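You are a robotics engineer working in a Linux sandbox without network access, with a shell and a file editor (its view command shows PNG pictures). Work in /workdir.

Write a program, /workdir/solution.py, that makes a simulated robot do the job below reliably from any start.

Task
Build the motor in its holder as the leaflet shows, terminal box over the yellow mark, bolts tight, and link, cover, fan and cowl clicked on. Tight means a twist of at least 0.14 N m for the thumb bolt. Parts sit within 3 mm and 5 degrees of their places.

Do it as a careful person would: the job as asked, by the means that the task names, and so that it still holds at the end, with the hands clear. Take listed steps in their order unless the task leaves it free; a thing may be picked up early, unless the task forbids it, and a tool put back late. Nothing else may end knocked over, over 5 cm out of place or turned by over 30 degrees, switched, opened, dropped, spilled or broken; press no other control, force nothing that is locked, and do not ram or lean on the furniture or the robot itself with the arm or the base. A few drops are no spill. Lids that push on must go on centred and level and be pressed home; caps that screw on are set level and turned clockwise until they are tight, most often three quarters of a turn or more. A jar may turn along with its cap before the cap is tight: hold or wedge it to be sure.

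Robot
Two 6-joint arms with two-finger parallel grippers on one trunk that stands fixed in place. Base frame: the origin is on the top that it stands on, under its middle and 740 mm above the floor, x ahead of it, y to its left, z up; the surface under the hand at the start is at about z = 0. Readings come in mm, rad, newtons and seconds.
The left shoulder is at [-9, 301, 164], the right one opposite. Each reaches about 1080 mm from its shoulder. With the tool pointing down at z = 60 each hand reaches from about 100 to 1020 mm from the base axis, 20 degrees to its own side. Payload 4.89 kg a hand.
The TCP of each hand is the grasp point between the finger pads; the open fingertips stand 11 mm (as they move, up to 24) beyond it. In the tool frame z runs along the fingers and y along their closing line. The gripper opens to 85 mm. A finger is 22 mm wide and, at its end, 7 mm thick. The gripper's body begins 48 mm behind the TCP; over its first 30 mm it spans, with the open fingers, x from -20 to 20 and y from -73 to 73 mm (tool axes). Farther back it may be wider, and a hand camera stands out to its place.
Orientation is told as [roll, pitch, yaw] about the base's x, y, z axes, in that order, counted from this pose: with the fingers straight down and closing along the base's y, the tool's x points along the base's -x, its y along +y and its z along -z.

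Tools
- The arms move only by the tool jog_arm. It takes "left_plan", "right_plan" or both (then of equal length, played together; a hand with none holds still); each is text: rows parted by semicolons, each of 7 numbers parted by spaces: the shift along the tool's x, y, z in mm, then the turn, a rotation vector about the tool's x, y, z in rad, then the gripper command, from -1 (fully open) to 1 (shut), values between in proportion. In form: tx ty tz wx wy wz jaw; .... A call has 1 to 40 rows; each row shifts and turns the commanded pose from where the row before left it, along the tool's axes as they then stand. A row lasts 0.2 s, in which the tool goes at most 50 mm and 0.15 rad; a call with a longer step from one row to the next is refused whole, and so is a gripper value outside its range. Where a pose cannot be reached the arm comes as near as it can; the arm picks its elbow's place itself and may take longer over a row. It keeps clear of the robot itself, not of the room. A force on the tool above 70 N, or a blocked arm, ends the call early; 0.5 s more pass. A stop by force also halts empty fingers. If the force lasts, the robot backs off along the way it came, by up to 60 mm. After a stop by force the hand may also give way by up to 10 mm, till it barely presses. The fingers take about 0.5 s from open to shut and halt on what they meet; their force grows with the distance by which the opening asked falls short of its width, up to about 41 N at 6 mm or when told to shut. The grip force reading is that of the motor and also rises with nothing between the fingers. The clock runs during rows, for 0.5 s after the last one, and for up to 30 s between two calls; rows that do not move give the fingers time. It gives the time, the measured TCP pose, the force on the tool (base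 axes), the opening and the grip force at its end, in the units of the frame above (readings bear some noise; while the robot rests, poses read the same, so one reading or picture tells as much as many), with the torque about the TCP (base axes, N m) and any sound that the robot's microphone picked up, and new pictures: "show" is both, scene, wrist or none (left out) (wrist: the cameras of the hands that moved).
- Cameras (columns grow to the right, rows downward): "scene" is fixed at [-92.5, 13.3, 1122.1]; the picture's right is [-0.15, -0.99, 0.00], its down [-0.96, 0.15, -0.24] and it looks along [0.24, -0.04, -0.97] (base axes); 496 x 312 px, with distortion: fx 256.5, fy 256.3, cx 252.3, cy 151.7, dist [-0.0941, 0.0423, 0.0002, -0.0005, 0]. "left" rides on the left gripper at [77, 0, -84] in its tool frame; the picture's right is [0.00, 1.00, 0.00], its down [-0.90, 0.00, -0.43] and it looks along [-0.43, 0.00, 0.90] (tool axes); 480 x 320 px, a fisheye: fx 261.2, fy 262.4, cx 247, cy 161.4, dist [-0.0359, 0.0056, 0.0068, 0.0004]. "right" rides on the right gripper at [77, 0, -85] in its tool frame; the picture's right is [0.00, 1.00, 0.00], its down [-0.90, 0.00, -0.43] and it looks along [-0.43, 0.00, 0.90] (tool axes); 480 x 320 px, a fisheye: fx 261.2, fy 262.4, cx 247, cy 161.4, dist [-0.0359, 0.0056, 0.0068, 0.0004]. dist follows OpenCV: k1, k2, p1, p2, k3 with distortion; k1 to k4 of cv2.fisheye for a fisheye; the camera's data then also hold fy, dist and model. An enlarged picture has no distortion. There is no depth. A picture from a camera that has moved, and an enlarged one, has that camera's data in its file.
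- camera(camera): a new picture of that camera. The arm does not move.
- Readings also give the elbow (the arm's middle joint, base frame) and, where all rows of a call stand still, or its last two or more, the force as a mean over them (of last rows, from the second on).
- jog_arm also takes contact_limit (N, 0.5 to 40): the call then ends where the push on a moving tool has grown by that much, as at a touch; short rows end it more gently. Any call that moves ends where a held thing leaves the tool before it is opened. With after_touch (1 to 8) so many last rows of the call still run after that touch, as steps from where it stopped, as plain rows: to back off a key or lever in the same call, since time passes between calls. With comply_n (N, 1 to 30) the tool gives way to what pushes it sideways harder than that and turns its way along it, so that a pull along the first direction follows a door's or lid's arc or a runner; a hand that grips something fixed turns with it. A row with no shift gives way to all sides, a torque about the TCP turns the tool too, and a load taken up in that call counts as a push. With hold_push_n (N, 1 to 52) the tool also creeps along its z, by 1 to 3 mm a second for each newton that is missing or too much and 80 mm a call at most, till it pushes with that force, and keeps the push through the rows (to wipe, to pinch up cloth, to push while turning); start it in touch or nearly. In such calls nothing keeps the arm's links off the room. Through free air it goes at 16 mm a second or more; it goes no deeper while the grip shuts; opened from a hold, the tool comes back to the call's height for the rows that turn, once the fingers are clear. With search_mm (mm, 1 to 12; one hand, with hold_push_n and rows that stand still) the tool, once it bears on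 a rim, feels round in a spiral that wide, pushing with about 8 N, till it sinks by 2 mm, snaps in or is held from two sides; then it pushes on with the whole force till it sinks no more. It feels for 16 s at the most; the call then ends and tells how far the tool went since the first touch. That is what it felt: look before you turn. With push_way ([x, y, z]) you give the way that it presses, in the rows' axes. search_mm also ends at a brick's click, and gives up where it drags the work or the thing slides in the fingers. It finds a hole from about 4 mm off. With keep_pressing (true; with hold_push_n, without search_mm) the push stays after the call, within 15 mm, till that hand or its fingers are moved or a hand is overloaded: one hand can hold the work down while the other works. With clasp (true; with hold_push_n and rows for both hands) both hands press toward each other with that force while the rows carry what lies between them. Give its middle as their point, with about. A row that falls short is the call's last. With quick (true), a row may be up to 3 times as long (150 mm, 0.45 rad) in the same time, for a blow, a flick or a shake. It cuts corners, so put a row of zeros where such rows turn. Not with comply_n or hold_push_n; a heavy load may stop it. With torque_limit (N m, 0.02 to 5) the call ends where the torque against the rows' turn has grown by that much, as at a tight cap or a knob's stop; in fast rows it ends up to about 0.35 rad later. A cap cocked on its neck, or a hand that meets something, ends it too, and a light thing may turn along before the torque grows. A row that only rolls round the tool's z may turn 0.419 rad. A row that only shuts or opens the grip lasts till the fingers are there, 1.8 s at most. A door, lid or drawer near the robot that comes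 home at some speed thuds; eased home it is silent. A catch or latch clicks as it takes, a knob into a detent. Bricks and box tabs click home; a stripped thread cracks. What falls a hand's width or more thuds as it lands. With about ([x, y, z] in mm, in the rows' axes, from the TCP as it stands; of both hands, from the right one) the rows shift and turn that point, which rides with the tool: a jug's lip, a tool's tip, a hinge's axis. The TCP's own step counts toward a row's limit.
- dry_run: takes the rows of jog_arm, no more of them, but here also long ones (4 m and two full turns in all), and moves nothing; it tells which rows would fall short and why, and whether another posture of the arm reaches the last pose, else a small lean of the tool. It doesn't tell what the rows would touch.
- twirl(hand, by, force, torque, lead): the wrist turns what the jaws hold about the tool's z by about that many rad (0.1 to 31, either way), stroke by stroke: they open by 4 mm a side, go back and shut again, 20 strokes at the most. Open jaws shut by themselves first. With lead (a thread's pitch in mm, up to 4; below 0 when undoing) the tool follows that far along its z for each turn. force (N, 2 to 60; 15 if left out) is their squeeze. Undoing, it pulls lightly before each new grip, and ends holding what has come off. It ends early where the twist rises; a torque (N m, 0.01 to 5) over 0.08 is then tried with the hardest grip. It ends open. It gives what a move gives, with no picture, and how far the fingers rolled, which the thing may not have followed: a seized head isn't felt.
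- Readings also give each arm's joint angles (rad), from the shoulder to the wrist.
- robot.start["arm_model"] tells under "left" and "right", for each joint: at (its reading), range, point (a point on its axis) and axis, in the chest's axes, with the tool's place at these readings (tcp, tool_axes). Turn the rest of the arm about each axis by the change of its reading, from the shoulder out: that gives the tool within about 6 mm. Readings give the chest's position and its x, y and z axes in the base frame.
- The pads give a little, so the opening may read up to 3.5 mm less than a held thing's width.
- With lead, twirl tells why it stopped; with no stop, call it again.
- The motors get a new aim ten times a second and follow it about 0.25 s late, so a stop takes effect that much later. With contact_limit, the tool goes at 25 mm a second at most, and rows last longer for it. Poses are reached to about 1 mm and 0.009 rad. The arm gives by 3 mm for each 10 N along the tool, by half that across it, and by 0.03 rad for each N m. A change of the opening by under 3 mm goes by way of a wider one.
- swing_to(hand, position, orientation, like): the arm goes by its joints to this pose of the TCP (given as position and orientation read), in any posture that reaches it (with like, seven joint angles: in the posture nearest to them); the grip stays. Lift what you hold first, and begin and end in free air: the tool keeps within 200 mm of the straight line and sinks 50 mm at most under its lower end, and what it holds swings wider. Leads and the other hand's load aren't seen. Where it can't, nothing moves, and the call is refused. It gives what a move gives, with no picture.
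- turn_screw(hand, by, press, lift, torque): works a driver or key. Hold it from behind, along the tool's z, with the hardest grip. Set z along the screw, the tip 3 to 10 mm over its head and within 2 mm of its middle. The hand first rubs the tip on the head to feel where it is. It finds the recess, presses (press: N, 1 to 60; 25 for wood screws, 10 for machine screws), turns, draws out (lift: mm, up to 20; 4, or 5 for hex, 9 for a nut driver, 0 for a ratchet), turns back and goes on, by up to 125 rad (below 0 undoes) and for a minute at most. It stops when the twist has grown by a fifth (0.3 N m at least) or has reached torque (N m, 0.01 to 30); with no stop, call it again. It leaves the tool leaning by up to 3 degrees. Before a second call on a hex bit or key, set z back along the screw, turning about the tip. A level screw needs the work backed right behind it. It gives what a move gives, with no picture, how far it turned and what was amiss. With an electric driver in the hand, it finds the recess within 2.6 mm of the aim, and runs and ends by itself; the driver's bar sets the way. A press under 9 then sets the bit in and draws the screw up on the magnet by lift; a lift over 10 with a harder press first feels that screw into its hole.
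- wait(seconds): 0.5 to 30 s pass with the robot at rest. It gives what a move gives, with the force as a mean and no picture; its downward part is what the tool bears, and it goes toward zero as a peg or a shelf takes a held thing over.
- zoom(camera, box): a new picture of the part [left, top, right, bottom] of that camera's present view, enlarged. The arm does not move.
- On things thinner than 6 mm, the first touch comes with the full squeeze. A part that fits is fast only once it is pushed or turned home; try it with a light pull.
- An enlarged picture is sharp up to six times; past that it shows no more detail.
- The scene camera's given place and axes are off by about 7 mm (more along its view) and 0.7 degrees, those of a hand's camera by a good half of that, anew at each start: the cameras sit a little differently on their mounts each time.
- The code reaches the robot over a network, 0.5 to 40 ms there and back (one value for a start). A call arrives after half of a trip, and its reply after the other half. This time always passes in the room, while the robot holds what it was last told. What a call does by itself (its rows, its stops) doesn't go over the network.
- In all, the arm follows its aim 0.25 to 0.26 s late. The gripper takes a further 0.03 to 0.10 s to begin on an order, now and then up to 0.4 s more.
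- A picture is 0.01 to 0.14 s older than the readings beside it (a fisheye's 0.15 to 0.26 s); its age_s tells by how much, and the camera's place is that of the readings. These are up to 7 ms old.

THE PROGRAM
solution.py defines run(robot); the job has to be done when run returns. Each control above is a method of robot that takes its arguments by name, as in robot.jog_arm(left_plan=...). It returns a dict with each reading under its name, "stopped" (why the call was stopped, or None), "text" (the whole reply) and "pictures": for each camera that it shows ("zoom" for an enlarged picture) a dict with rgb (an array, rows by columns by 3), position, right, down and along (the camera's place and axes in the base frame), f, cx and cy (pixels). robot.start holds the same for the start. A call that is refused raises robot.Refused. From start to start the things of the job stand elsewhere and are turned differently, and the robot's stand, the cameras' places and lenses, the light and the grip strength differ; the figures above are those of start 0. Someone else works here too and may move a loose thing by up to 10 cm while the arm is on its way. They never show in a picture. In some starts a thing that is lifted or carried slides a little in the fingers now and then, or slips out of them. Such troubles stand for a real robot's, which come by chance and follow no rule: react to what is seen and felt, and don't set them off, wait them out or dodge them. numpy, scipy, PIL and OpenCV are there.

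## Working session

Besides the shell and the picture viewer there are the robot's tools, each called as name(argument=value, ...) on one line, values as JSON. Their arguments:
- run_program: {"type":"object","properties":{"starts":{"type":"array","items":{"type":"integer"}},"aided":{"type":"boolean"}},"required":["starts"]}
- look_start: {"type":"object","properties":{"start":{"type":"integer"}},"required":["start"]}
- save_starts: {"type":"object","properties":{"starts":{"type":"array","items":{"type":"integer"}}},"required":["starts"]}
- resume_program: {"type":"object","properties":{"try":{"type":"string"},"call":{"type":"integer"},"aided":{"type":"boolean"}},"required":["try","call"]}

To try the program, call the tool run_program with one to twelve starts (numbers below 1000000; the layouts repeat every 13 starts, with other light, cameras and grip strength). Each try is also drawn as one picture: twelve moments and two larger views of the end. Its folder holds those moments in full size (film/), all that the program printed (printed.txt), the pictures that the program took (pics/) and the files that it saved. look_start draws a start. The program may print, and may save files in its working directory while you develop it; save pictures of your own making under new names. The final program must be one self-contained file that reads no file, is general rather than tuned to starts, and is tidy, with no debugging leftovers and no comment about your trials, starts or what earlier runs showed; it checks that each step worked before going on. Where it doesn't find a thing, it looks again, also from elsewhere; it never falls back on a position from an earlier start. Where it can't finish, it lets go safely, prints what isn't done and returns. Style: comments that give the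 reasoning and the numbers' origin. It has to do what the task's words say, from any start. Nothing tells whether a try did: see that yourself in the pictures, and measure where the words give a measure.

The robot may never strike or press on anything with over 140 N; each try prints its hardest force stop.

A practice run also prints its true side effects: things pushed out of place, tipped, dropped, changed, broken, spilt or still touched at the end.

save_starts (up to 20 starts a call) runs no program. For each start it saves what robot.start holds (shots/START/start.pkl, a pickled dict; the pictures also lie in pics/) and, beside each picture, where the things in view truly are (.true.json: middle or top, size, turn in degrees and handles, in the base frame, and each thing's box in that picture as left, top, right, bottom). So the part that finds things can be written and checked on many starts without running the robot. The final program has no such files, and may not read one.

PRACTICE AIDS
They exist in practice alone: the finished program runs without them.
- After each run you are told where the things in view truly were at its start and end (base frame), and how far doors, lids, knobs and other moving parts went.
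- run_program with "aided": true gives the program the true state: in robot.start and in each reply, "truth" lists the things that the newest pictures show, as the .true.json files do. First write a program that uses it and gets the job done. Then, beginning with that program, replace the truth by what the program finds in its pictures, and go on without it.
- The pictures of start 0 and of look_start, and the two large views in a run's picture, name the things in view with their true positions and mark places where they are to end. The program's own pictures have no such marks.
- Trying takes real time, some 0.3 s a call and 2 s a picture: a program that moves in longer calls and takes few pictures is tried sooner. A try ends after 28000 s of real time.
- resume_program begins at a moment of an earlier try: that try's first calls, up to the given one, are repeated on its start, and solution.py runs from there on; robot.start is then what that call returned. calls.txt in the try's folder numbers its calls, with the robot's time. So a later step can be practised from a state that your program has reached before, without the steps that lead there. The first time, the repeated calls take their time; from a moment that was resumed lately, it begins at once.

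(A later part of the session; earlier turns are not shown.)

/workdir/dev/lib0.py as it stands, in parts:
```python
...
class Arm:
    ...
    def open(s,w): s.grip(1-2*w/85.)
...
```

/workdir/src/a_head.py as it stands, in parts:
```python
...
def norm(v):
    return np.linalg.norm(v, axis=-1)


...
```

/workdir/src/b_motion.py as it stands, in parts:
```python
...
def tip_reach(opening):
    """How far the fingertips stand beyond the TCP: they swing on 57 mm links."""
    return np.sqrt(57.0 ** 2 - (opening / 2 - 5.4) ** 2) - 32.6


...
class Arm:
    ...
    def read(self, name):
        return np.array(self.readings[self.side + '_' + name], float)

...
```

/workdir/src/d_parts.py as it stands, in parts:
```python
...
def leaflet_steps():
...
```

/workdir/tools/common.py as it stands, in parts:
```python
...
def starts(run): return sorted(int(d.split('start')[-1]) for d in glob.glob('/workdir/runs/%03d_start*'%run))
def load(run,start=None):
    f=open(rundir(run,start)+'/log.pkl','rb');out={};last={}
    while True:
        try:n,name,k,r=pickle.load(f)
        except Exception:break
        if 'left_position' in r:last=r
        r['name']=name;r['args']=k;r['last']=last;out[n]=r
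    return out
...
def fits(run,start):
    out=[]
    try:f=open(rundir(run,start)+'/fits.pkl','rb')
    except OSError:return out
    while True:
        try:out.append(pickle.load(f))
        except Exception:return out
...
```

```bash
cd /workdir; grep -n -A42 'CHOOSE rotor' runs/032_start47/out.txt | cut -c1-230 | head -48
```

```text
239:  CHOOSE rotor right 0  lean 0 drop 0.0 cost 0 37 cpu 1.3
240-   #195 270s jog_a r [282.9, -157.2, 156.7] [0.003, -0.002, -0.004] F [-0.6, 0.2, 1.0] T [-0.01, -0.01, 0.03] w 22.5 0.1  head pan, tilt: [0.243, 1.183]
241-   #196 zoom {'camera': 'right', 'box': [149, 65, 332, 249]}
242-  FIT #196 sight_loose ROTOR share 0.54 mid [ 283.9 -159.1   58. ] tilt 0.0 yaw -0 d [ 0.1 -0.4 -0. ] cpu 0.1
243-   #197 dry_run every row is in reach
244-   #198 271s jog_a r [284.2, -156.7, 152.2] [0.003, -0.004, -0.004] F [0.0, -0.6, -1.0] T [0.02, -0.02, 0.01] w 22.5 0.1  head pan, tilt: [0.243, 1.183]
245-   #199 272s jog_a r [284.2, -160.3, 151.7] [0.003, 0.002, 0.003] F [0.4, 0.3, 0.2] T [0.02, -0.02, -0.01] w 22.5 0.2  head pan, tilt: [0.243, 1.183]
246-   #200 273s jog_a r [283.1, -160.1, 152.5] [0.003, 0.002, 0.003] F [-0.4, -0.2, -0.4] T [0.02, 0.01, -0.01] w 22.5 0.1  head pan, tilt: [0.243, 1.183]
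247-   #201 274s jog_a r [285.0, -159.5, 152.2] [-0.005, 0.0, 0.003] F [-0.2, -0.2, -0.5] T [0.03, 0.02, 0.0] w 22.5 0.1  head pan, tilt: [0.243, 1.183]
248-   #202 276s jog_a r [283.7, -158.9, 151.2] [0.003, 0.001, -0.005] F [0.4, 0.0, 0.6] T [0.01, 0.0, 0.03] w 22.5 0.1  head pan, tilt: [0.243, 1.183]
249-   #203 280s jog_a r [283.9, -158.4, 102.5] [0.003, 0.001, -0.005] F [-0.1, 0.1, -0.1] T [0.03, -0.02, 0.03] w 22.5 0.1 {'contact_limit': 6} head pan, tilt: [0.243, 1.183]
250-   #204 280s jog_a r [283.8, -158.5, 102.6] [0.002, 0.003, -0.005] F [-0.45, -0.36, 0.32] T [-0.08, 0.01, -0.01] w 9.9 25.0  head pan, tilt: [0.243, 1.183]
251-   #205 zoom {'camera': 'right', 'box': [130, 90, 352, 312]}
252-   #206 282s jog_a r [283.5, -159.8, 141.5] [0.003, 0.001, -0.005] F [0.8, 0.6, -1.7] T [0.03, 0.01, 0.01] w 9.9 25.3  head pan, tilt: [0.243, 1.183]
253-   #207 286s jog_a r [200.7, 67.5, 178.3] [0.003, 0.001, -0.005] F [0.3, -1.0, -1.5] T [0.0, 0.01, -0.03] w 9.9 25.1  head pan, tilt: [0.243, 1.183]
254-   #208 zoom {'camera': 'right', 'box': [131, 91, 353, 312]}
255-  FIT #205 sight_slid ROTOR share 0.56 mid [ 284.  -158.2   57.2] tilt 0.2 yaw -0 d [-0.   0.2 -0.8] cpu 0.1
256-  FIT #208 sight_slid ROTOR share 0.85 mid [201.   67.6 132.7] tilt 0.2 yaw -0 d [-0.  -0.3  9.8] cpu 0.2
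257-   #209 287s jog_a r [199.5, 69.0, 164.7] [0.003, 0.001, -0.005] F [0.1, -0.6, -1.8] T [0.0, 0.0, -0.01] w 9.9 24.9  head pan, tilt: [0.243, 1.183]
258-   #210 288s jog_a r [198.4, 68.7, 164.4] [-0.002, 0.0, -0.012] F [-0.4, 0.0, -2.1] T [0.0, 0.01, 0.04] w 9.9 24.8  head pan, tilt: [0.243, 1.183]
259-   #211 290s jog_a r [197.9, 68.0, 154.4] [-0.003, 0.0, -0.012] F [0.2, 0.7, -1.8] T [0.01, -0.03, 0.0] w 9.9 24.4 {'contact_limit': 6} head pan, tilt: [0.243, 1.183] | stopped in row 9 (right hand): the force on the tool chan
260-   #212 291s jog_a r [198.0, 70.0, 154.2] [-0.007, 0.0, -0.012] F [-0.6, -1.0, 7.0] T [-0.25, 0.0, 0.01] w 9.9 24.8  head pan, tilt: [0.243, 1.183]
261-   #213 292s jog_a r [198.0, 69.8, 154.4] [-0.001, 0.0, -0.012] F [-0.5, 0.6, -1.8] T [0.01, -0.02, 0.01] w 9.9 24.9  head pan, tilt: [0.243, 1.183]
262-   #214 312s jog_a r [193.7, 69.8, 111.1] [-0.004, 0.0, -0.002] F [0.54, 0.15, 4.84] T [-0.11, 0.04, 0.01] w 9.6 25.2 {'hold_push_n': 10, 'search_mm': 4, 'push_way': [1.7196266632879542e-10, -6.134845244656906e-10, 1.0]} the r
263-   #215 316s jog_a r [192.9, 68.9, 175.5] [-0.002, 0.0, -0.002] F [0.4, -0.5, -2.8] T [0.0, -0.01, -0.01] w 9.6 24.7  head pan, tilt: [0.243, 1.183]
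264-   #216 317s jog_a r [197.0, 67.7, 175.2] [0.0, -0.002, -0.011] F [0.0, 0.1, -1.8] T [-0.01, 0.02, -0.04] w 9.6 24.4  head pan, tilt: [0.243, 1.183]
265-   #217 zoom {'camera': 'right', 'box': [131, 91, 353, 312]}
266-  FIT #205 sight_slid ROTOR share 0.56 mid [ 284.  -158.2   57.2] tilt 0.2 yaw -0 d [-0.   0.2 -0.8] cpu 0.1
267-  FIT #217 sight_slid ROTOR share 0.57 mid [197.5  67.6 130.7] tilt 0.1 yaw -1 d [ 0.  -0.3 10.9] cpu 0.2
268-   #218 319s jog_a r [198.0, 67.8, 160.1] [0.0, -0.002, -0.011] F [0.0, 0.1, -2.0] T [0.01, 0.0, 0.0] w 9.6 24.4  head pan, tilt: [0.243, 1.183]
269-   #219 320s jog_a r [197.3, 69.1, 162.5] [0.0, -0.002, -0.002] F [0.2, 0.6, -1.9] T [-0.02, -0.06, 0.01] w 9.6 24.9  head pan, tilt: [0.243, 1.183]
270-   #220 321s jog_a r [198.1, 68.5, 163.8] [0.0, -0.002, -0.01] F [-0.4, 0.0, -1.8] T [-0.02, 0.01, 0.0] w 9.6 25.1  head pan, tilt: [0.243, 1.183]
271-   #221 323s jog_a r [198.0, 68.4, 152.5] [0.0, -0.002, -0.01] F [-0.7, -0.9, 0.2] T [-0.04, 0.03, 0.0] w 9.6 25.1 {'contact_limit': 6} head pan, tilt: [0.243, 1.183] | stopped in row 9 (right hand): the force on the tool chan
272-   #222 324s jog_a r [197.5, 68.5, 152.4] [0.0, -0.005, -0.01] F [-0.5, -0.5, 4.5] T [-0.04, -0.01, -0.01] w 9.6 24.7  head pan, tilt: [0.243, 1.183]
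273-   #223 325s jog_a r [197.4, 68.4, 152.7] [0.0, -0.002, -0.01] F [-0.6, 0.3, -2.3] T [0.02, 0.02, 0.01] w 9.6 24.8  head pan, tilt: [0.243, 1.183]
274-   #224 342s jog_a r [197.5, 68.1, 151.3] [0.007, 0.0, -0.023] F [-0.49, -0.03, 6.03] T [0.11, 0.0, 0.03] w 9.6 24.8 {'hold_push_n': 10, 'search_mm': 4, 'push_way': [-4.5878589816084064e-10, 1.1420869822781343e-09, 1.0]} the r
275-   #225 344s jog_a r [196.7, 66.5, 175.5] [0.004, 0.0, -0.009] F [0.2, -0.6, -1.9] T [0.01, 0.01, 0.01] w 9.6 25.2  head pan, tilt: [0.243, 1.183]
276-   #226 346s jog_a r [198.8, 66.8, 174.0] [-0.005, 0.005, 0.009] F [-1.0, 0.0, -3.0] T [0.0, 0.01, 0.02] w 9.6 24.7  head pan, tilt: [0.243, 1.183]
277-   #227 zoom {'camera': 'right', 'box': [131, 91, 353, 312]}
278-  FIT #205 sight_slid ROTOR share 0.56 mid [ 284.  -158.2   57.2] tilt 0.2 yaw -0 d [-0.   0.2 -0.8] cpu 0.1
279-  FIT #227 sight_slid ROTOR share 0.38 mid [199.   66.5 132.5] tilt 0.4 yaw 1 d [ 0.  -0.3 13.9] cpu 0.2
280-   #228 347s jog_a r [198.9, 67.0, 157.7] [-0.005, 0.005, 0.009] F [-0.4, 0.5, -3.3] T [0.02, 0.01, 0.02] w 9.6 24.9  head pan, tilt: [0.243, 1.183]
281-   #229 348s jog_a r [198.3, 68.4, 159.0] [-0.001, -0.004, 0.0] F [0.5, 0.3, -2.2] T [0.02, 0.0, 0.02] w 9.6 24.8  head pan, tilt: [0.243, 1.183]
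--
325:  CHOOSE rotor right 180  lean 45 drop 7.8 cost 88 30 cpu 0.5
326-   #269 460s jog_a r [170.0, -103.9, 76.8] [0.002, -0.787, 0.152] F [-0.4, -0.2, -1.0] T [0.01, -0.02, 0.0] w 21.8 0.2  head pan, tilt: [0.243, 1.183]
327-   #270 zoom {'camera': 'right', 'box': [131, 16, 355, 239]}
328-  FIT #270 sight_loose ROTOR share 0.72 mid [204.5 -97.9  15.9] tilt 90.1 yaw 12 d [-0.1  0.  -0. ] cpu 0.1
```

```bash
cd /workdir; grep -E 'CAL|sight_fitted' runs/032_start47/out.txt | cut -c1-200; grep -n '#214 \|#224 ' runs/032_start47/out.txt | cut -c200-700; python - <<'E'
exec(open('/workdir/tools/common.py').read())
L=load(32,47)
last={}
for n,r in L.items():
    for t in r.get('truth',[]):
        if t['name'] in('drive shield','small stator','holder','rotor') or t['name']=='ball bearing' and t['centre'][2]>40 and t['centre'][2]<60:
            k=(t['centre'],t.get('tilt'))
            if last.get(t['name'])!=k and n<240: print(n,t['name'],k,t['yaw'])
            last[t['name']]=k
print(L[214]['text'][-600:])
E
```

```text
  CAL right [ 2.11 -0.05  2.84 -0.26  0.1   0.11] [197.97  69.83] -90.08827121247704
  CAL left [-0.82  1.79 -0.15  0.03  0.08  0.06] [197.88  70.03] -89.97651811113327
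  FIT #67 sight_fitted DRIVE_SHIELD share 0.83 mid [198.3  69.4  43. ] tilt 0.1 yaw 90 d [ 0.4 -0.7 -0. ] cpu 0.9
  FIT #90 sight_fitted BEARING share 0.91 mid [198.3  69.7  51.9] tilt 0.2 yaw -0 d [ 0.1  0.3 -0.1] cpu 0.2
  FIT #113 sight_fitted STATOR share 0.81 mid [198.4  68.3  68. ] tilt 0.1 yaw -90 d [ 0.1 -1.1 -0. ] cpu 1.0
  FIT #169 sight_fitted LINK share 0.78 mid [157.   68.9  77. ] tilt 0.1 yaw -90 d [-0.2  0.3 -0. ] cpu 0.8
  FIT #192 sight_fitted COVER share 0.76 mid [157.8  68.5  78.2] tilt 0.1 yaw -90 d [ 0.6 -0.1 -0. ] cpu 0.4
  FIT #292 sight_fitted ROTOR share 0.71 mid [197.1  70.2  68. ] tilt 0.1 yaw 180 d [-1.2  1.9  0. ] cpu 0.1
  FIT #313 sight_fitted SLEEVE share 0.94 mid [198.7  70.7  83. ] tilt 0.2 yaw -0 d [1.4 0.5 0. ] cpu 0.1
  FIT #339 sight_fitted BEARING share 0.90 mid [198.   70.4  92.2] tilt 0.2 yaw -0 d [0.8 0.2 0.2] cpu 0.2
  FIT #361 sight_fitted REAR_SHIELD share 0.76 mid [198.6  70.1  97.9] tilt 0.1 yaw 90 d [0.2 1.8 0. ] cpu 0.7
  FIT #384 sight_fitted BOLT share 0.73 mid [198.1 110.1  85.5] tilt 0.0 yaw 30 d [-0.5 -0.   0. ] cpu 0.1
  FIT #405 sight_fitted BOLT share 0.67 mid [198.6  30.2  85.5] tilt 0.0 yaw 0 d [-0.1  0.   0. ] cpu 0.1
  FIT #510 sight_fitted FAN share 0.92 mid [198.7  70.3 115. ] tilt 0.0 yaw -30 d [ 0.1  0.1 -0. ] cpu 0.1
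  FIT #541 sight_fitted COWL share 0.75 mid [199.   70.4 117. ] tilt 0.0 yaw 0 d [ 0.4  0.2 -0. ] cpu 0.1
34845244656906e-10, 1.0]} the right tool went since the first touch: [-4.0, 0.0, -1.4] | head pan, tilt: [0.243, 1.183]
20869822781343e-09, 1.0]} the right tool went since the first touch: [-0.1, -0.8, -1.3] | head pan, tilt: [0.243, 1.183]
1 drive shield ([174.0, 227.0, 9.0], 0) -109.0
1 small stator ([290.0, 256.0, 20.0], 0) -92.0
1 rotor ([284.0, -159.0, 58.0], 0) -117.0
54 drive shield ([173.0, 227.0, 9.0], 0) -110.0
56 drive shield ([174.0, 226.0, 48.0], 0) -110.0
57 drive shield ([199.0, 71.0, 84.0], 0) -90.0
59 drive shield ([198.0, 71.0, 69.0], 0) -90.0
60 drive shield ([199.0, 70.0, 70.0], 0) -90.0
61 drive shield ([198.0, 69.0, 43.0], 0) -90.0
62 drive shield ([198.0, 70.0, 43.0], 0) -90.0
63 drive shield ([198.0, 69.0, 43.0], 0) -90.0
64 drive shield ([198.0, 70.0, 43.0], 0) -90.0
77 ball bearing ([249.0, 362.0, 57.0], 3) -91.0
84 ball bearing ([199.0, 71.0, 57.0], 2) -92.0
85 ball bearing ([199.0, 70.0, 57.0], 2) -92.0
86 ball bearing ([198.0, 70.0, 57.0], 2) -92.0
87 ball bearing ([198.0, 70.0, 52.0], 0) -92.0
101 small stator ([289.0, 256.0, 20.0], 0) -92.0
103 small stator ([289.0, 256.0, 60.0], 0) -92.0
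104 small stator ([187.0, 68.0, 92.0], 0) -90.0
106 small stator ([186.0, 69.0, 78.0], 0) -90.0
107 drive shield ([198.0, 69.0, 43.0], 0) -90.0
107 small stator ([186.0, 69.0, 68.0], 0) -90.0
164 drive shield ([198.0, 70.0, 43.0], 0) -90.0
206 rotor ([284.0, -160.0, 97.0], 0) -117.0
207 rotor ([201.0, 68.0, 134.0], 0) -117.0
208 rotor ([201.0, 67.0, 134.0], 0) -117.0
209 rotor ([200.0, 69.0, 120.0], 0) -117.0
210 rotor ([199.0, 68.0, 120.0], 1) -117.0
211 rotor ([198.0, 68.0, 110.0], 1) -117.0
212 rotor ([198.0, 69.0, 110.0], 2) -117.0
213 rotor ([198.0, 69.0, 110.0], 1) -117.0
214 drive shield ([198.0, 69.0, 43.0], 0) -89.0
214 ball bearing ([197.0, 69.0, 52.0], 0) -85.0
214 small stator ([184.0, 69.0, 69.0], 3) -90.0
214 rotor ([196.0, 70.0, 68.0], 4) -102.0
215 drive shield ([198.0, 70.0, 43.0], 0) -89.0
215 ball bearing ([198.0, 69.0, 52.0], 0) -87.0
215 small stator ([185.0, 69.0, 68.0], 0) -90.0
215 rotor ([195.0, 69.0, 133.0], 3) -103.0
216 rotor ([199.0, 67.0, 133.0], 3) -103.0
218 rotor ([200.0, 68.0, 118.0], 3) -103.0
219 rotor ([199.0, 69.0, 120.0], 3) -103.0
220 rotor ([200.0, 69.0, 121.0], 3) -103.0
221 rotor ([200.0, 68.0, 110.0], 3) -103.0
222 rotor ([200.0, 68.0, 110.0], 4) -103.0
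223 rotor ([199.0, 68.0, 110.0], 3) -103.0
224 ball bearing ([199.0, 70.0, 52.0], 0) -88.0
224 rotor ([200.0, 68.0, 110.0], 6) -104.0
225 rotor ([199.0, 67.0, 134.0], 6) -103.0
226 rotor ([201.0, 67.0, 133.0], 6) -102.0
228 rotor ([201.0, 67.0, 116.0], 6) -103.0
229 rotor ([201.0, 69.0, 118.0], 6) -103.0
230 rotor ([201.0, 69.0, 119.0], 6) -104.0
231 rotor ([199.0, 70.0, 110.0], 6) -104.0
232 rotor ([200.0, 70.0, 110.0], 6) -104.0
234 small stator ([186.0, 70.0, 68.0], 0) -90.0
234 rotor ([200.0, 73.0, 110.0], 12) -105.0
235 rotor ([200.0, 73.0, 132.0], 11) -105.0
236 rotor ([289.0, -157.0, 102.0], 8) -104.0
237 rotor ([288.0, -158.0, 88.0], 8) -104.0
238 rotor ([288.0, -159.0, 90.0], 8) -104.0
239 rotor ([289.0, -159.0, 88.0], 8) -104.0
67.2, 562.0]
right_position: [193.7, 69.8, 111.1]
right_orientation: [-0.004, 0.0, -0.002]
right_force: [0.2, -2.0, 7.3]
right_mean force: [0.54, 0.15, 4.84]
right_ft_torque: [-0.11, 0.04, 0.01]
right_grip_width: 9.6
right_gripper_force: 25.2
right_joint angles: [1.038, 0.173, 0.0, 2.023, 2.192, 1.574, 1.04]
right_elbow: [93.9, -354.8, 583.2]
right joints allow a turn about the tool's z of: [1.92, -4.014]
the right tool went since the first touch: [-4.0, 0.0, -1.4]
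chest position: [-0.1, -0.2, 163.9]
chest axes: [[1.0, 0.0, 0.0], [0.0, 1.0, 0.0], [0.0, 0.0, 1.0]]
head pan, tilt: [0.243, 1.183]
```

```bash
cd /workdir; grep -n -A62 'CHOOSE first bearing' runs/032_start53/out.txt | cut -c1-200 | sed 's/head pan, tilt: \[[^]]*\]//' | head -66; grep -E 'CAL|sight_fitted' runs/032_start53/out.txt | cut -c1-200
```

```text
92:  CHOOSE first bearing right 90  lean 0 drop 3.5 cost 23 15 cpu 1.1
93-   #74 134s jog_a r [216.3, 330.8, 74.3] [0.005, 0.0, 1.566] F [-1.1, 0.3, 0.1] T [-0.02, 0.06, 0.0] w 38.2 0.0  
94-   #75 zoom {'camera': 'right', 'box': [193, 122, 289, 218]}
95-  FIT #75 sight_loose BEARING share 0.89 mid [220.4 330.7  17. ] tilt 0.0 yaw -0 d [ 1.7  0.7 -0. ] cpu 0.1
96-   #76 dry_run every row is in reach
97-   #77 135s jog_a r [218.5, 330.7, 70.2] [0.005, 0.0, 1.566] F [0.4, -0.3, 0.1] T [-0.04, 0.01, 0.01] w 38.2 0.1  
98-   #78 136s jog_a r [220.1, 331.6, 69.0] [0.005, 0.0, 1.566] F [-0.3, 0.5, 0.1] T [-0.01, 0.0, 0.02] w 38.2 0.0  
99-   #79 138s jog_a r [220.8, 330.6, 66.7] [-0.005, -0.002, 1.574] F [0.4, -0.3, 0.3] T [-0.04, -0.02, 0.0] w 38.2 0.0  
100-   #80 140s jog_a r [220.8, 330.5, 34.8] [-0.005, -0.002, 1.574] F [-0.3, 0.3, -0.7] T [0.02, 0.03, 0.04] w 38.2 0.1 {'contact_limit': 6} 
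101-   #81 141s jog_a r [220.8, 330.5, 34.7] [-0.005, -0.002, 1.574] F [-0.26, 0.26, 0.13] T [0.0, 0.02, -0.02] w 25.3 43.8  
102-   #82 zoom {'camera': 'right', 'box': [198, 160, 294, 257]}
103-   #83 143s jog_a r [220.8, 331.1, 75.6] [-0.005, -0.002, 1.574] F [0.1, -0.2, 0.2] T [-0.03, 0.01, 0.02] w 25.3 44.2  
104-   #84 146s jog_a r [200.5, 15.0, 88.8] [-0.005, 0.0, 1.574] F [0.3, 0.1, -0.5] T [0.0, -0.03, -0.01] w 25.3 43.5  
105-   #85 zoom {'camera': 'right', 'box': [197, 160, 294, 257]}
106-  FIT #82 sight_slid BEARING share 0.94 mid [220.6 330.7  16.9] tilt 0.3 yaw 0 d [-0.2 -0.  -0.1] cpu 0.1
107-  FIT #85 sight_slid BEARING share 0.93 mid [200.4  15.2  70.9] tilt 0.2 yaw 0 d [0.  0.  9.9] cpu 0.2
108-   #86 147s jog_a r [200.5, 17.2, 75.9] [-0.003, -0.002, 1.576] F [0.3, -0.1, 2.4] T [0.0, 0.01, 0.04] w 25.3 43.8  
109-   #87 148s jog_a r [197.7, 20.0, 76.8] [-0.004, -0.002, 1.565] F [-0.3, 0.3, 0.1] T [0.02, -0.02, 0.0] w 25.3 44.0  
110-   #88 149s jog_a r [198.5, 20.1, 78.3] [-0.004, -0.002, 1.567] F [-1.0, 0.4, -0.2] T [0.03, 0.0, 0.0] w 25.3 43.4  
111-   #89 150s jog_a r [198.0, 20.3, 78.8] [0.005, 0.0, 1.567] F [0.1, 0.4, -1.3] T [0.04, 0.01, -0.01] w 25.3 43.9  
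112-   #90 152s jog_a r [197.8, 21.1, 76.0] [0.005, 0.0, 1.567] F [-0.4, -0.1, 1.2] T [0.0, 0.03, 0.02] w 25.3 43.9 {'contact_limit': 6} stopped in row 5 (right hand): the force on the tool changed by
113-   #91 153s jog_a r [197.8, 20.9, 75.9] [0.002, 0.0, 1.566] F [-0.4, -2.5, 8.0] T [-0.05, -0.06, 0.02] w 25.3 43.6  
114-   #92 154s jog_a r [197.3, 20.6, 75.9] [0.005, 0.0, 1.567] F [0.8, -0.6, 0.5] T [0.01, -0.01, 0.02] w 25.3 43.3  
115-   #93 171s jog_a r [196.6, 20.0, 76.0] [0.0, -0.003, 1.553] F [-0.2, -0.88, 7.85] T [-0.09, -0.18, 0.07] w 25.3 44.2 {'hold_push_n': 10, 'search_mm': 4, 'push_way': [-8.213052460348541e-11, -1.01
116-   #94 172s jog_a r [195.5, 20.5, 89.6] [0.0, -0.002, 1.571] F [-0.2, 0.3, 0.4] T [0.01, -0.01, 0.03] w 25.3 44.3  
117-   #95 173s jog_a r [195.4, 20.0, 90.0] [0.004, 0.006, 1.587] F [0.1, -0.2, -0.1] T [-0.03, 0.0, -0.01] w 25.3 43.9  
118-   #96 zoom {'camera': 'right', 'box': [197, 160, 294, 257]}
119-  FIT #82 sight_slid BEARING share 0.94 mid [220.6 330.7  16.9] tilt 0.3 yaw 0 d [-0.2 -0.  -0.1] cpu 0.1
120-  FIT #96 sight_slid BEARING share 0.93 mid [195.1  20.1  72.1] tilt 0.4 yaw 1 d [0.  0.  9.9] cpu 0.2
121-   #97 175s jog_a r [196.2, 20.3, 76.0] [0.004, 0.006, 1.587] F [-0.7, -0.9, 2.9] T [0.03, -0.06, 0.0] w 25.3 43.9  
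122-   #98 176s jog_a r [196.3, 19.7, 76.7] [0.003, 0.0, 1.573] F [1.5, 1.0, -0.5] T [0.0, -0.01, -0.01] w 25.3 43.6  
123-   #99 177s jog_a r [197.4, 18.8, 78.4] [0.003, 0.0, 1.573] F [-0.2, -0.4, 0.0] T [0.0, -0.01, 0.03] w 25.3 43.7  
124-   #100 178s jog_a r [197.8, 19.3, 78.9] [-0.005, 0.0, 1.564] F [-0.1, 0.4, -0.2] T [-0.01, 0.01, 0.02] w 25.3 43.7  
125-   #101 179s jog_a r [198.9, 19.8, 76.1] [-0.005, 0.0, 1.564] F [0.0, -0.2, 0.8] T [-0.01, 0.01, 0.02] w 25.3 43.4 {'contact_limit': 6} stopped in row 5 (right hand): the force on the tool changed
126-   #102 180s jog_a r [198.9, 20.2, 76.0] [-0.002, 0.002, 1.566] F [-0.4, -3.3, 8.6] T [-0.07, 0.14, 0.07] w 25.3 44.0  
127-   #103 181s jog_a r [198.7, 21.2, 76.0] [-0.005, 0.0, 1.564] F [0.0, 0.0, 2.0] T [0.01, 0.05, -0.02] w 25.3 43.9  
128-   #104 198s jog_a r [197.4, 21.5, 75.8] [-0.002, 0.003, 1.578] F [-0.15, -0.07, 7.86] T [-0.09, 0.1, 0.03] w 25.3 43.5 {'hold_push_n': 10, 'search_mm': 4, 'push_way': [9.347767004896923e-11, -1.0
129-   #105 200s jog_a r [197.0, 22.3, 90.5] [-0.002, 0.0, 1.569] F [0.3, -0.7, 0.1] T [-0.01, 0.01, 0.01] w 25.3 44.0  
130-   #106 201s jog_a r [197.6, 20.0, 89.0] [0.0, -0.007, 1.56] F [0.2, 0.2, -0.2] T [0.01, -0.01, 0.0] w 25.3 43.5  
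131-   #107 zoom {'camera': 'right', 'box': [197, 160, 294, 257]}
132-  FIT #82 sight_slid BEARING share 0.94 mid [220.6 330.7  16.9] tilt 0.3 yaw 0 d [-0.2 -0.  -0.1] cpu 0.1
133-  FIT #107 sight_slid BEARING share 0.94 mid [197.4  20.3  71.1] tilt 0.4 yaw -1 d [0.  0.  9.9] cpu 0.2
134-   #108 202s jog_a r [196.6, 20.2, 76.7] [0.0, -0.007, 1.56] F [-0.2, -0.7, -0.6] T [-0.01, 0.03, 0.05] w 25.3 44.1  
135-   #109 203s jog_a r [197.6, 19.2, 77.5] [0.0, 0.002, 1.56] F [0.5, 0.9, 0.2] T [0.0, -0.01, 0.02] w 25.3 44.0  
136-   #110 204s jog_a r [198.7, 19.1, 79.4] [0.0, 0.002, 1.569] F [-0.1, 0.0, 0.1] T [0.02, -0.01, 0.01] w 25.3 44.3  
137-   #111 206s jog_a r [197.3, 21.0, 78.2] [0.0, 0.002, 1.569] F [-0.3, -0.6, 0.5] T [0.03, 0.03, 0.03] w 25.3 43.6  
138-   #112 207s jog_a r [198.0, 19.4, 79.3] [0.0, -0.007, 1.569] F [-0.5, -0.9, -0.4] T [0.0, 0.02, 0.02] w 25.3 43.4  
139-   #113 208s jog_a r [198.3, 20.1, 75.8] [0.0, -0.007, 1.569] F [-0.2, 0.6, 0.2] T [0.01, 0.02, -0.02] w 25.3 44.1 {'contact_limit': 6} stopped in row 5 (right hand): the force on the tool changed
140-   #114 209s jog_a r [198.4, 19.7, 75.8] [0.0, -0.005, 1.569] F [-0.6, -1.1, 6.0] T [-0.04, 0.01, 0.02] w 25.3 44.0  
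141-   #115 210s jog_a r [198.5, 18.9, 75.9] [0.0, -0.007, 1.569] F [-0.4, 0.4, 0.2] T [0.01, 0.01, -0.01] w 25.3 43.7  
142-   #116 227s jog_a r [199.1, 18.4, 75.8] [0.0, -0.007, 1.571] F [-0.4, -0.32, 7.73] T [-0.03, 0.0, 0.01] w 25.3 43.9 {'hold_push_n': 10, 'search_mm': 4, 'push_way': [4.061861957893598e-12, -1.0383
143-   #117 228s jog_a r [197.7, 16.0, 90.9] [0.001, -0.007, 1.571] F [0.2, 0.1, 0.8] T [0.03, 0.01, 0.01] w 25.3 43.3  
144-   #118 232s jog_a r [220.6, 329.4, 81.8] [0.0, 0.002, 1.571] F [0.5, -0.3, 0.0] T [-0.03, 0.02, -0.01] w 25.3 43.8  
145-   #119 233s jog_a r [220.6, 328.9, 68.0] [0.0, 0.002, 1.571] F [-0.8, 0.5, -0.4] T [0.01, 0.01, 0.0] w 25.3 43.7  
146-   #120 234s jog_a r [219.9, 331.6, 68.9] [0.0, 0.002, 1.571] F [-0.7, 0.0, -0.1] T [-0.01, -0.01, 0.0] w 25.3 43.8  
147-   #121 235s jog_a r [219.2, 329.3, 71.0] [0.0, 0.002, 1.571] F [-0.2, 0.0, -0.4] T [-0.01, 0.0, 0.05] w 25.3 43.2  
148-   #122 236s jog_a r [220.1, 331.5, 70.2] [0.0, 0.002, 1.571] F [-0.6, -1.0, -0.6] T [0.0, 0.01, -0.01] w 25.3 43.6  
149-   #123 237s jog_a r [221.7, 330.5, 69.3] [0.0, 0.002, 1.571] F [0.1, -0.2, -0.1] T [-0.01, -0.01, 0.02] w 25.3 43.6  
150-   #124 243s jog_a r [220.7, 331.1, 34.7] [0.002, 0.002, 1.571] F [0.5, 0.0, 0.2] T [0.01, 0.0, 0.01] w 25.3 43.4 {'contact_limit': 6} stopped in row 25 (right hand): the force on the tool changed
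151-   #125 244s jog_a r [220.7, 331.1, 34.6] [0.002, 0.003, 1.571] F [0.0, -0.19, 0.43] T [-0.02, -0.04, 0.0] w 36.0 0.0  
152-   #126 245s jog_a r [220.8, 330.0, 64.1] [0.002, 0.002, 1.571] F [0.0, 0.1, 0.0] T [-0.01, -0.02, -0.01] w 36.0 0.0  
153-   #127 246s jog_a r [220.8, 330.0, 64.0] [0.002, 0.003, 1.571] F [0.04, -0.08, 0.22] T [-0.03, -0.02, 0.0] w 85.6 0.0  
154-first bearing: it would not go in
--
186:  CHOOSE first bearing right 180  lean 0 drop 3.5 cost 29 12 cpu 0.9
187-   #154 305s jog_a r [222.1, 332.1, 70.8] [0.005, 0.004, 3.133] F [0.1, 0.0, 0.0] T [0.01, 0.02, -0.03] w 38.3 0.0  
  CAL right [ 0.84  1.99 -6.44 -0.1  -0.07 -0.11] [197.91  20.39] -89.46101613569871
  CAL left [-1.97  0.38  1.87 -0.25  0.25 -0.32] [197.99  20.12] -89.91596881687383
  FIT #68 sight_fitted DRIVE_SHIELD share 0.78 mid [197.9  20.   43. ] tilt 0.0 yaw -90 d [-0.1 -0.2  0. ] cpu 0.9
  FIT #174 sight_fitted BEARING share 0.89 mid [198.   19.7  51.9] tilt 0.2 yaw 0 d [ 0.  -0.1 -0.1] cpu 0.2
  FIT #201 sight_fitted STATOR share 0.86 mid [198.5  19.4  68. ] tilt 0.1 yaw -90 d [ 0.5 -0.4 -0. ] cpu 1.1
  FIT #222 sight_fitted LINK share 0.67 mid [156.8  18.9  77.1] tilt 0.1 yaw -89 d [-0.5 -0.2  0. ] cpu 0.8
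  FIT #245 sight_fitted COVER share 0.80 mid [156.7  18.5  78.2] tilt 0.1 yaw 91 d [-0.7 -0.6 -0. ] cpu 0.4
  FIT #269 sight_fitted ROTOR share 0.68 mid [197.7  20.6  68. ] tilt 0.0 yaw 0 d [-0.8  1.2  0. ] cpu 0.1
  FIT #293 sight_fitted SLEEVE share 0.97 mid [198.   20.7  82.8] tilt 0.3 yaw 0 d [ 0.3  0.1 -0.2] cpu 0.1
  FIT #320 sight_fitted BEARING share 0.85 mid [197.8  20.4  91.9] tilt 0.0 yaw 0 d [ 0.1 -0.2 -0.1] cpu 0.2
  FIT #343 sight_fitted REAR_SHIELD share 0.74 mid [197.6  19.3  97.9] tilt 0.0 yaw -92 d [-1.  -0.2  0. ] cpu 0.7
  FIT #376 sight_fitted REAR_SHIELD share 0.74 mid [197.2  18.7  97.9] tilt 0.1 yaw -89 d [-1.3 -0.8 -0. ] cpu 0.7
  FIT #399 sight_fitted BOLT share 0.76 mid [197.   60.2  85.5] tilt 0.0 yaw 1 d [0.2 1.5 0. ] cpu 0.1
  FIT #421 sight_fitted BOLT share 0.75 mid [197.1 -20.1  85.5] tilt 0.1 yaw 1 d [-0.5  1.1  0. ] cpu 0.1
  FIT #531 sight_fitted FAN share 0.93 mid [198.3  19.7 115. ] tilt 0.0 yaw 1 d [ 1.1  0.9 -0. ] cpu 0.1
  FIT #556 sight_fitted COWL share 0.81 mid [198.3  20.2 117. ] tilt 0.2 yaw 31 d [ 1.1  1.5 -0. ] cpu 0.1
```

```bash
cd /workdir; python - <<'E'
exec(open('/workdir/tools/common.py').read())
for s,a,b in((52,240,300),(53,320,380),(57,345,405)):
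    L=load(32,s);last={};print('==',s)
    for n,r in L.items():
        for t in r.get('truth',[]):
            if t['name'] in('rear shield','small stator'):
                k=(t['centre'],t.get('tilt'),t['yaw'])
                if last.get(t['name'])!=k and a<n<b: print(n,t['name'][:4],k,end=' | ')
                last[t['name']]=k
    print()
E
for s in 52 53 57; do grep -E 'REAR|CHOOSE rear|fitted STATOR' runs/032_start$s/out.txt | cut -c1-150; done; cat tools/slrep.py tools/slides.py
```

```text
== 52
250 rear ([73.0, -129.0, 13.0], 0, -111.0) | 252 rear ([73.0, -129.0, 52.0], 0, -111.0) | 253 rear ([197.0, -29.0, 156.0], 0, -90.0) | 255 rear ([197.0, -29.0, 141.0], 0, -90.0) | 256 rear ([198.0, -28.0, 140.0], 0, -90.0) | 257 rear ([199.0, -29.0, 98.0], 2, -91.0) | 259 rear ([199.0, -29.0, 99.0], 2, -91.0) | 260 rear ([199.0, -29.0, 98.0], 0, -91.0) | 284 rear ([198.0, -30.0, 98.0], 0, -91.0) | 286 rear ([198.0, -30.0, 137.0], 0, -91.0) | 287 rear ([199.0, -30.0, 156.0], 0, -90.0) | 289 rear ([198.0, -30.0, 142.0], 0, -89.0) | 290 rear ([198.0, -30.0, 98.0], 0, -89.0) | 
== 53
329 rear ([29.0, -140.0, 13.0], 0, -87.0) | 331 rear ([29.0, -140.0, 53.0], 0, -87.0) | 332 rear ([199.0, 19.0, 152.0], 0, -91.0) | 334 rear ([199.0, 19.0, 137.0], 0, -91.0) | 335 rear ([199.0, 20.0, 140.0], 0, -91.0) | 336 rear ([197.0, 20.0, 140.0], 0, -91.0) | 337 rear ([197.0, 20.0, 98.0], 0, -91.0) | 340 rear ([197.0, 20.0, 98.0], 0, -92.0) | 364 rear ([196.0, 20.0, 98.0], 1, -92.0) | 366 rear ([197.0, 20.0, 136.0], 1, -92.0) | 367 rear ([198.0, 21.0, 155.0], 1, -90.0) | 369 rear ([198.0, 20.0, 142.0], 2, -90.0) | 370 rear ([198.0, 19.0, 98.0], 2, -90.0) | 371 rear ([198.0, 19.0, 98.0], 1, -90.0) | 372 rear ([197.0, 19.0, 98.0], 2, -90.0) | 373 rear ([197.0, 19.0, 98.0], 0, -90.0) | 
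== 57
355 rear ([35.0, -200.0, 13.0], 0, -78.0) | 357 rear ([35.0, -200.0, 52.0], 0, -78.0) | 358 rear ([199.0, -32.0, 154.0], 0, -90.0) | 360 rear ([198.0, -31.0, 139.0], 0, -90.0) | 361 rear ([197.0, -32.0, 140.0], 1, -90.0) | 362 rear ([197.0, -33.0, 139.0], 0, -90.0) | 363 smal ([185.0, -31.0, 68.0], 0, -90.0) | 363 rear ([197.0, -32.0, 100.0], 0, -89.0) | 364 smal ([185.0, -31.0, 68.0], 1, -90.0) | 364 rear ([196.0, -33.0, 99.0], 1, -89.0) | 365 rear ([196.0, -32.0, 100.0], 1, -89.0) | 366 smal ([185.0, -31.0, 68.0], 0, -90.0) | 366 rear ([198.0, -31.0, 98.0], 0, -88.0) | 390 smal ([185.0, -31.0, 68.0], 0, -89.0) | 390 rear ([197.0, -31.0, 98.0], 1, -88.0) | 392 rear ([198.0, -31.0, 136.0], 1, -88.0) | 393 rear ([198.0, -32.0, 157.0], 1, -90.0) | 395 rear ([199.0, -33.0, 144.0], 1, -90.0) | 396 rear ([199.0, -31.0, 141.0], 1, -90.0) | 397 rear ([197.0, -31.0, 98.0], 1, -90.0) | 398 smal ([185.0, -31.0, 68.0], 1, -90.0) | 398 rear ([196.0, -31.0, 98.0], 1, -90.0) | 399 smal ([185.0, -31.0, 68.0], 0, -90.0) | 399 rear ([197.0, -31.0, 98.0], 1, -90.0) | 400 rear ([197.0, -31.0, 98.0], 0, -90.0) | 
  FIT #115 sight_fitted STATOR share 0.84 mid [198.3 -29.7  68. ] tilt 0.1 yaw -90 d [-0.2  0.4 -0. ] cpu 1.0
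  CHOOSE rear shield right 30  lean 0 drop 0.0 cost 0 24 cpu 0.3
  FIT #245 sight_loose REAR_SHIELD share 0.69 mid [  73.9 -129.6   12.9] tilt 0.0 yaw 70 d [ 0.1  0.4 -0. ] cpu 0.5
  FIT #251 sight_slid REAR_SHIELD share 0.47 mid [  72.7 -129.9   12.9] tilt 0.3 yaw 69 d [-0.  0.  0.] cpu 0.0
  FIT #254 sight_slid REAR_SHIELD share 0.51 mid [197.6 -29.6 155.7] tilt 0.2 yaw 90 d [0.  0.  9.9] cpu 0.5
  FIT #263 sight_fitted REAR_SHIELD share 0.71 mid [198.9 -30.1  97.9] tilt 0.1 yaw 88 d [ 0.6 -0.5 -0. ] cpu 0.7
  CHOOSE rear shield right 0  lean 0 drop 0.0 cost 52 24 cpu 0.4
  FIT #279 sight_loose REAR_SHIELD share 0.77 mid [197.8 -29.2  96. ] tilt 0.3 yaw 89 d [-0.8  0.3  0. ] cpu 0.6
  FIT #285 sight_slid REAR_SHIELD share 0.67 mid [198.4 -29.2  96.6] tilt 0.1 yaw 89 d [ 0.  -0.   0.6] cpu 0.1
  FIT #288 sight_slid REAR_SHIELD share 0.68 mid [199.5 -30.  155.3] tilt 0.2 yaw 90 d [ 0.3 -0.  10. ] cpu 0.5
  FIT #296 sight_fitted REAR_SHIELD share 0.65 mid [198.2 -30.4  97.9] tilt 0.2 yaw 90 d [-0.2 -0.8 -0. ] cpu 0.7
  FIT #201 sight_fitted STATOR share 0.86 mid [198.5  19.4  68. ] tilt 0.1 yaw -90 d [ 0.5 -0.4 -0. ] cpu 1.1
  CHOOSE rear shield right 210  lean 0 drop 0.0 cost 6 24 cpu 0.2
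  FIT #324 sight_loose REAR_SHIELD share 0.69 mid [  29.  -140.5   12.9] tilt 0.0 yaw -85 d [-1.  -0.5 -0. ] cpu 0.6
  FIT #330 sight_slid REAR_SHIELD share 0.51 mid [  28.7 -140.8   12.3] tilt 0.3 yaw -86 d [-0.5 -0.3 -0.6] cpu 0.1
  FIT #333 sight_slid REAR_SHIELD share 0.67 mid [199.4  18.9 151.4] tilt 0.4 yaw -90 d [ 0.3  0.2 10. ] cpu 0.5
  FIT #343 sight_fitted REAR_SHIELD share 0.74 mid [197.6  19.3  97.9] tilt 0.0 yaw -92 d [-1.  -0.2  0. ] cpu 0.7
  CHOOSE rear shield right 180  lean 0 drop 0.0 cost 52 24 cpu 0.3
  FIT #359 sight_loose REAR_SHIELD share 0.68 mid [197.1  20.4  95.8] tilt 0.2 yaw -91 d [-0.1  0.4  0. ] cpu 0.5
  FIT #365 sight_slid REAR_SHIELD share 0.65 mid [195.8  20.4  96.8] tilt 0.2 yaw -91 d [-0.6  0.   1. ] cpu 0.0
  FIT #368 sight_slid REAR_SHIELD share 0.63 mid [198.1  20.7 154.1] tilt 0.2 yaw -90 d [ 0.3 -0.  10.1] cpu 0.5
  FIT #376 sight_fitted REAR_SHIELD share 0.74 mid [197.2  18.7  97.9] tilt 0.1 yaw -89 d [-1.3 -0.8 -0. ] cpu 0.7
  FIT #201 sight_fitted STATOR share 0.93 mid [198.6 -31.1  68. ] tilt 0.1 yaw -90 d [ 0.3 -0.8  0. ] cpu 1.2
  CHOOSE rear shield left 330  lean 0 drop 0.0 cost 0 24 cpu 0.2
  FIT #347 sight_loose REAR_SHIELD share 0.59 mid [  36.5 -198.1   12.9] tilt 0.0 yaw -78 d [ 0.2  3.2 -0. ] cpu 0.5
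  FIT #356 sight_slid REAR_SHIELD share 0.39 mid [  35.7 -197.7   13.6] tilt 0.6 yaw -78 d [-0.  -0.   0.7] cpu 0.1
  FIT #359 sight_slid REAR_SHIELD share 0.47 mid [199.6 -30.  154.6] tilt 0.4 yaw -89 d [-0.  -0.   9.9] cpu 0.6
  FIT #369 sight_fitted REAR_SHIELD share 0.66 mid [198.2 -30.8  97.9] tilt 0.0 yaw -87 d [-0.3  0.4 -0. ] cpu 0.7
  CHOOSE rear shield left 150  lean 0 drop 0.0 cost 54 24 cpu 0.4
  FIT #385 sight_loose REAR_SHIELD share 0.61 mid [198.2 -31.   95.4] tilt 0.2 yaw -88 d [0.3 0.5 0. ] cpu 0.5
  FIT #391 sight_slid REAR_SHIELD share 0.60 mid [196.9 -30.4  96.1] tilt 0.1 yaw -87 d [-0.2  0.1  0.7] cpu 0.1
  FIT #394 sight_slid REAR_SHIELD share 0.58 mid [198.5 -31.3 154.9] tilt 0.3 yaw -89 d [-0.  -0.  10.2] cpu 0.5
  FIT #403 sight_fitted REAR_SHIELD share 0.74 mid [196.8 -31.5  97.9] tilt 0.1 yaw -90 d [-1.7 -0.3 -0. ] cpu 0.7
exec(open('/workdir/tools/common.py').read())
O=sum([pickle.load(open('/workdir/tmp/sl%d.pkl'%h,'rb')) for h in(0,1)],[])
mv=lambda o:norm(o['d'])>1.45 or abs(o['dy'])>1.6 or o['tilt']>1
for sh in sorted({o['shape'] for o in O}):
    U=[o for o in O if o['shape']==sh and not mv(o)]
    for k in U[0]['R']:
        A=np.array([[*o['R'][k][4],o['R'][k][2],o['R'][k][3],o['R'][k][0]-o['R']['down'][0]] for o in U])
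        print('%-6s'%sh[:6],k,'rms',np.sqrt((A**2).mean(0)),'max',np.abs(A).max(0))
for o in sorted(O,key=lambda o:o['shape']):
    if mv(o) or o['R']['tilt'][0]>o['R']['down'][0]+.15:
        print(o['id'],o['shape'],o['d'].round(1),'%.0f'%o['dy'],o['tilt'],'|',' | '.join('%s %.2f %.2f %s %.0f %.0f'%(k[0],r[5],r[0],r[1].round(1),r[2],r[3]) for k,r in o['R'].items()))
exec(open('/workdir/tools/common.py').read())
cases,fitted=pickle.load(open('/workdir/tmp/slid.pkl','rb'))
def V(f): return vw(f['r'],{f['r']['args']['camera']:f['mount']})
out=[]
half=int(sys.argv[1])
for h,f in cases[half::2]:
    if not(h['t'] and f['t']):continue
    v0,v=V(h),V(f);sh=globals()[f['shape']]
    if h['t']['tilt']>20: continue
    oth=[(globals()[a],P) for a,P in f['others']];oth0=[(globals()[a],P) for a,P in h['others']]
    d=apply(inv(v.tool),f['t']['centre'])-apply(inv(v0.tool),h['t']['centre'])
    dy=wrap(f['t']['yaw']-h['t']['yaw']-(yaw_of(v.tool)-yaw_of(v0.tool))/DEG,180)
    k=1 if sh.period else 0
    t=time.process_time();R={}
    w=v0.opening;k=k*(w>50)
    for name,sp in dict(down=[.3,.3,4,0,0,.08*k],tilt=[w/20,w/20,3,.03,.03,.08*k]).items():
        T0,s0=locate([v0],sh,h['guesses'][:1],1,sp,oth0)
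        E=v.tool@inv(v0.tool)@T0
        P=v.tool@pose(z=tip_reach(w)-8)
        G=[raised(P@pose(pitch=p*DEG)@inv(P)@E,a)@pose(yaw=y*DEG) for a in range(-8,7,2) for y in ((-6,-3,0,3,6) if k else (0,)) for p in (range(-9,10,3) if sp[3] else (0,))]
        T,s=locate([v],sh,G,1+2*sp[0],sp,oth)
        R[name]=(s-s0,apply(inv(v.tool)@T,sh.middle)-apply(inv(v.tool)@E,sh.middle),wrap(yaw_of(T)-yaw_of(E))/DEG,tilt_of(inv(E)@T)/DEG,(inv(v.tool)@(T-E))[:3,3],s)
    out.append(dict(id=(f['run'],f['s'],f['n']),shape=f['shape'],d=d,dy=dy*k,tilt=f['t']['tilt']-h['t']['tilt'],s0=s0,R=R,cpu=time.process_time()-t))
pickle.dump(out,open('/workdir/tmp/sl%d.pkl'%half,'wb'))
```

```bash
cd /workdir; python - <<'E'
exec(open('/workdir/tools/common.py').read())
R=collections.defaultdict(list)
for s in starts(32):
    L=load(32,s);F=fits(32,s);seen=set()
    for i,f in enumerate(F):
        if f['why']=='sight_slid' and F[i-1]['why']=='sight_loose':
            r=L[f['n']];side=r['args']['camera'];p=r['last'][side+'_position'];o=r['last'][side+'_orientation']
            if max(abs(o[0]),abs(o[1]))>.1: continue
            part=[q for q in leaflet_steps() if q.name==f['part']][0];w=r['last'][side+'_grip_width']
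            w=min(part.grips.widths.values(),key=lambda a:abs(a-w))
            T=F[i-1]['T'];R[f['part']].append(np.r_[np.array(p[:2])-T[:2,3],p[2]-T[2,3]-part.grips.tips-tip_reach(w)])
for k,v in R.items():
    v=np.array(v);print('%-15s'%k,'z',np.sort(v[:,2]).round(1),'xy max %.1f'%norm(v[:,:2]).max())
E
grep -c "search_mm" runs/032_start*/out.txt | tr '\n' ' '; for s in 46 47 48 49 50 51 52 53 54 55 56 57; do awk '/CHOOSE/{p=$2$3} /search_mm/{printf "%s ",p}' runs/032_start$s/out.txt; done | tr ' ' '\n' | sed -E 's/(left|right)//' | sort | uniq -c
```

```text
drive shield    z [-1.5 -1.4 -0.9 -0.9 -0.9 -0.4 -0.4 -0.3 -0.3 -0.1 -0.   0.1] xy max 1.4
first bearing   z [-2.7 -1.9 -1.5 -0.9 -0.8 -0.5 -0.3 -0.1  0.   0.1  0.1  0.6  0.7] xy max 2.7
stator          z [-1.4 -0.9 -0.7 -0.5 -0.5 -0.4 -0.1  0.3  0.4  0.4  0.6  1.5] xy max 1.9
link            z [-0.9 -0.8 -0.   0.4  0.5  0.8  1.   2. ] xy max 1.5
cover           z [-2.6 -1.3 -0.4 -0.3 -0.2  0.   0.1  0.2  0.4  0.5] xy max 1.7
rotor           z [-1.6 -1.5 -1.5 -1.1 -1.  -0.8 -0.5 -0.3 -0.3 -0.2 -0.1  0.4] xy max 1.8
sleeve          z [-1.5 -1.2 -0.8 -0.7 -0.7 -0.7 -0.5 -0.4 -0.3 -0.1  0.3] xy max 1.5
second bearing  z [-0.9 -0.7 -0.6 -0.4 -0.1 -0.1 -0.1  0.1  0.2  0.2  0.2  0.7] xy max 1.8
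rear shield     z [-1.4 -0.9 -0.7 -0.1 -0.1  0.1  0.4  0.6  0.8  1.1  1.2  1.3  1.6] xy max 1.5
first bolt      z [-0.9 -0.6 -0.5 -0.5 -0.1 -0.   0.2  0.3  0.4  0.5  0.6  1.6] xy max 1.5
second bolt     z [-1.5 -0.5 -0.5 -0.1 -0.   0.1  0.1  0.2  0.4  0.5  1.   1.1] xy max 1.5
fan             z [-1.3 -0.6 -0.1  0.1  0.3  0.4  0.6  0.7  0.7  0.7  0.8  1.5] xy max 1.1
cowl            z [0.3 0.6 0.7 1.1 1.4 1.5 1.7 1.9 2.  2. ] xy max 2.0
runs/032_start46/out.txt:0 runs/032_start47/out.txt:5 runs/032_start48/out.txt:2 runs/032_start49/out.txt:0 runs/032_start50/out.txt:2 runs/032_start51/out.txt:0 runs/032_start52/out.txt:0 runs/032_start53/out.txt:5 runs/032_start54/out.txt:1 runs/032_start55/out.txt:1 runs/032_start56/out.txt:1 runs/032_start57/out.txt:2       1 cover
      3 cowl
      2 driveshield
      5 fan
      3 firstbearing
      5 rotor
```

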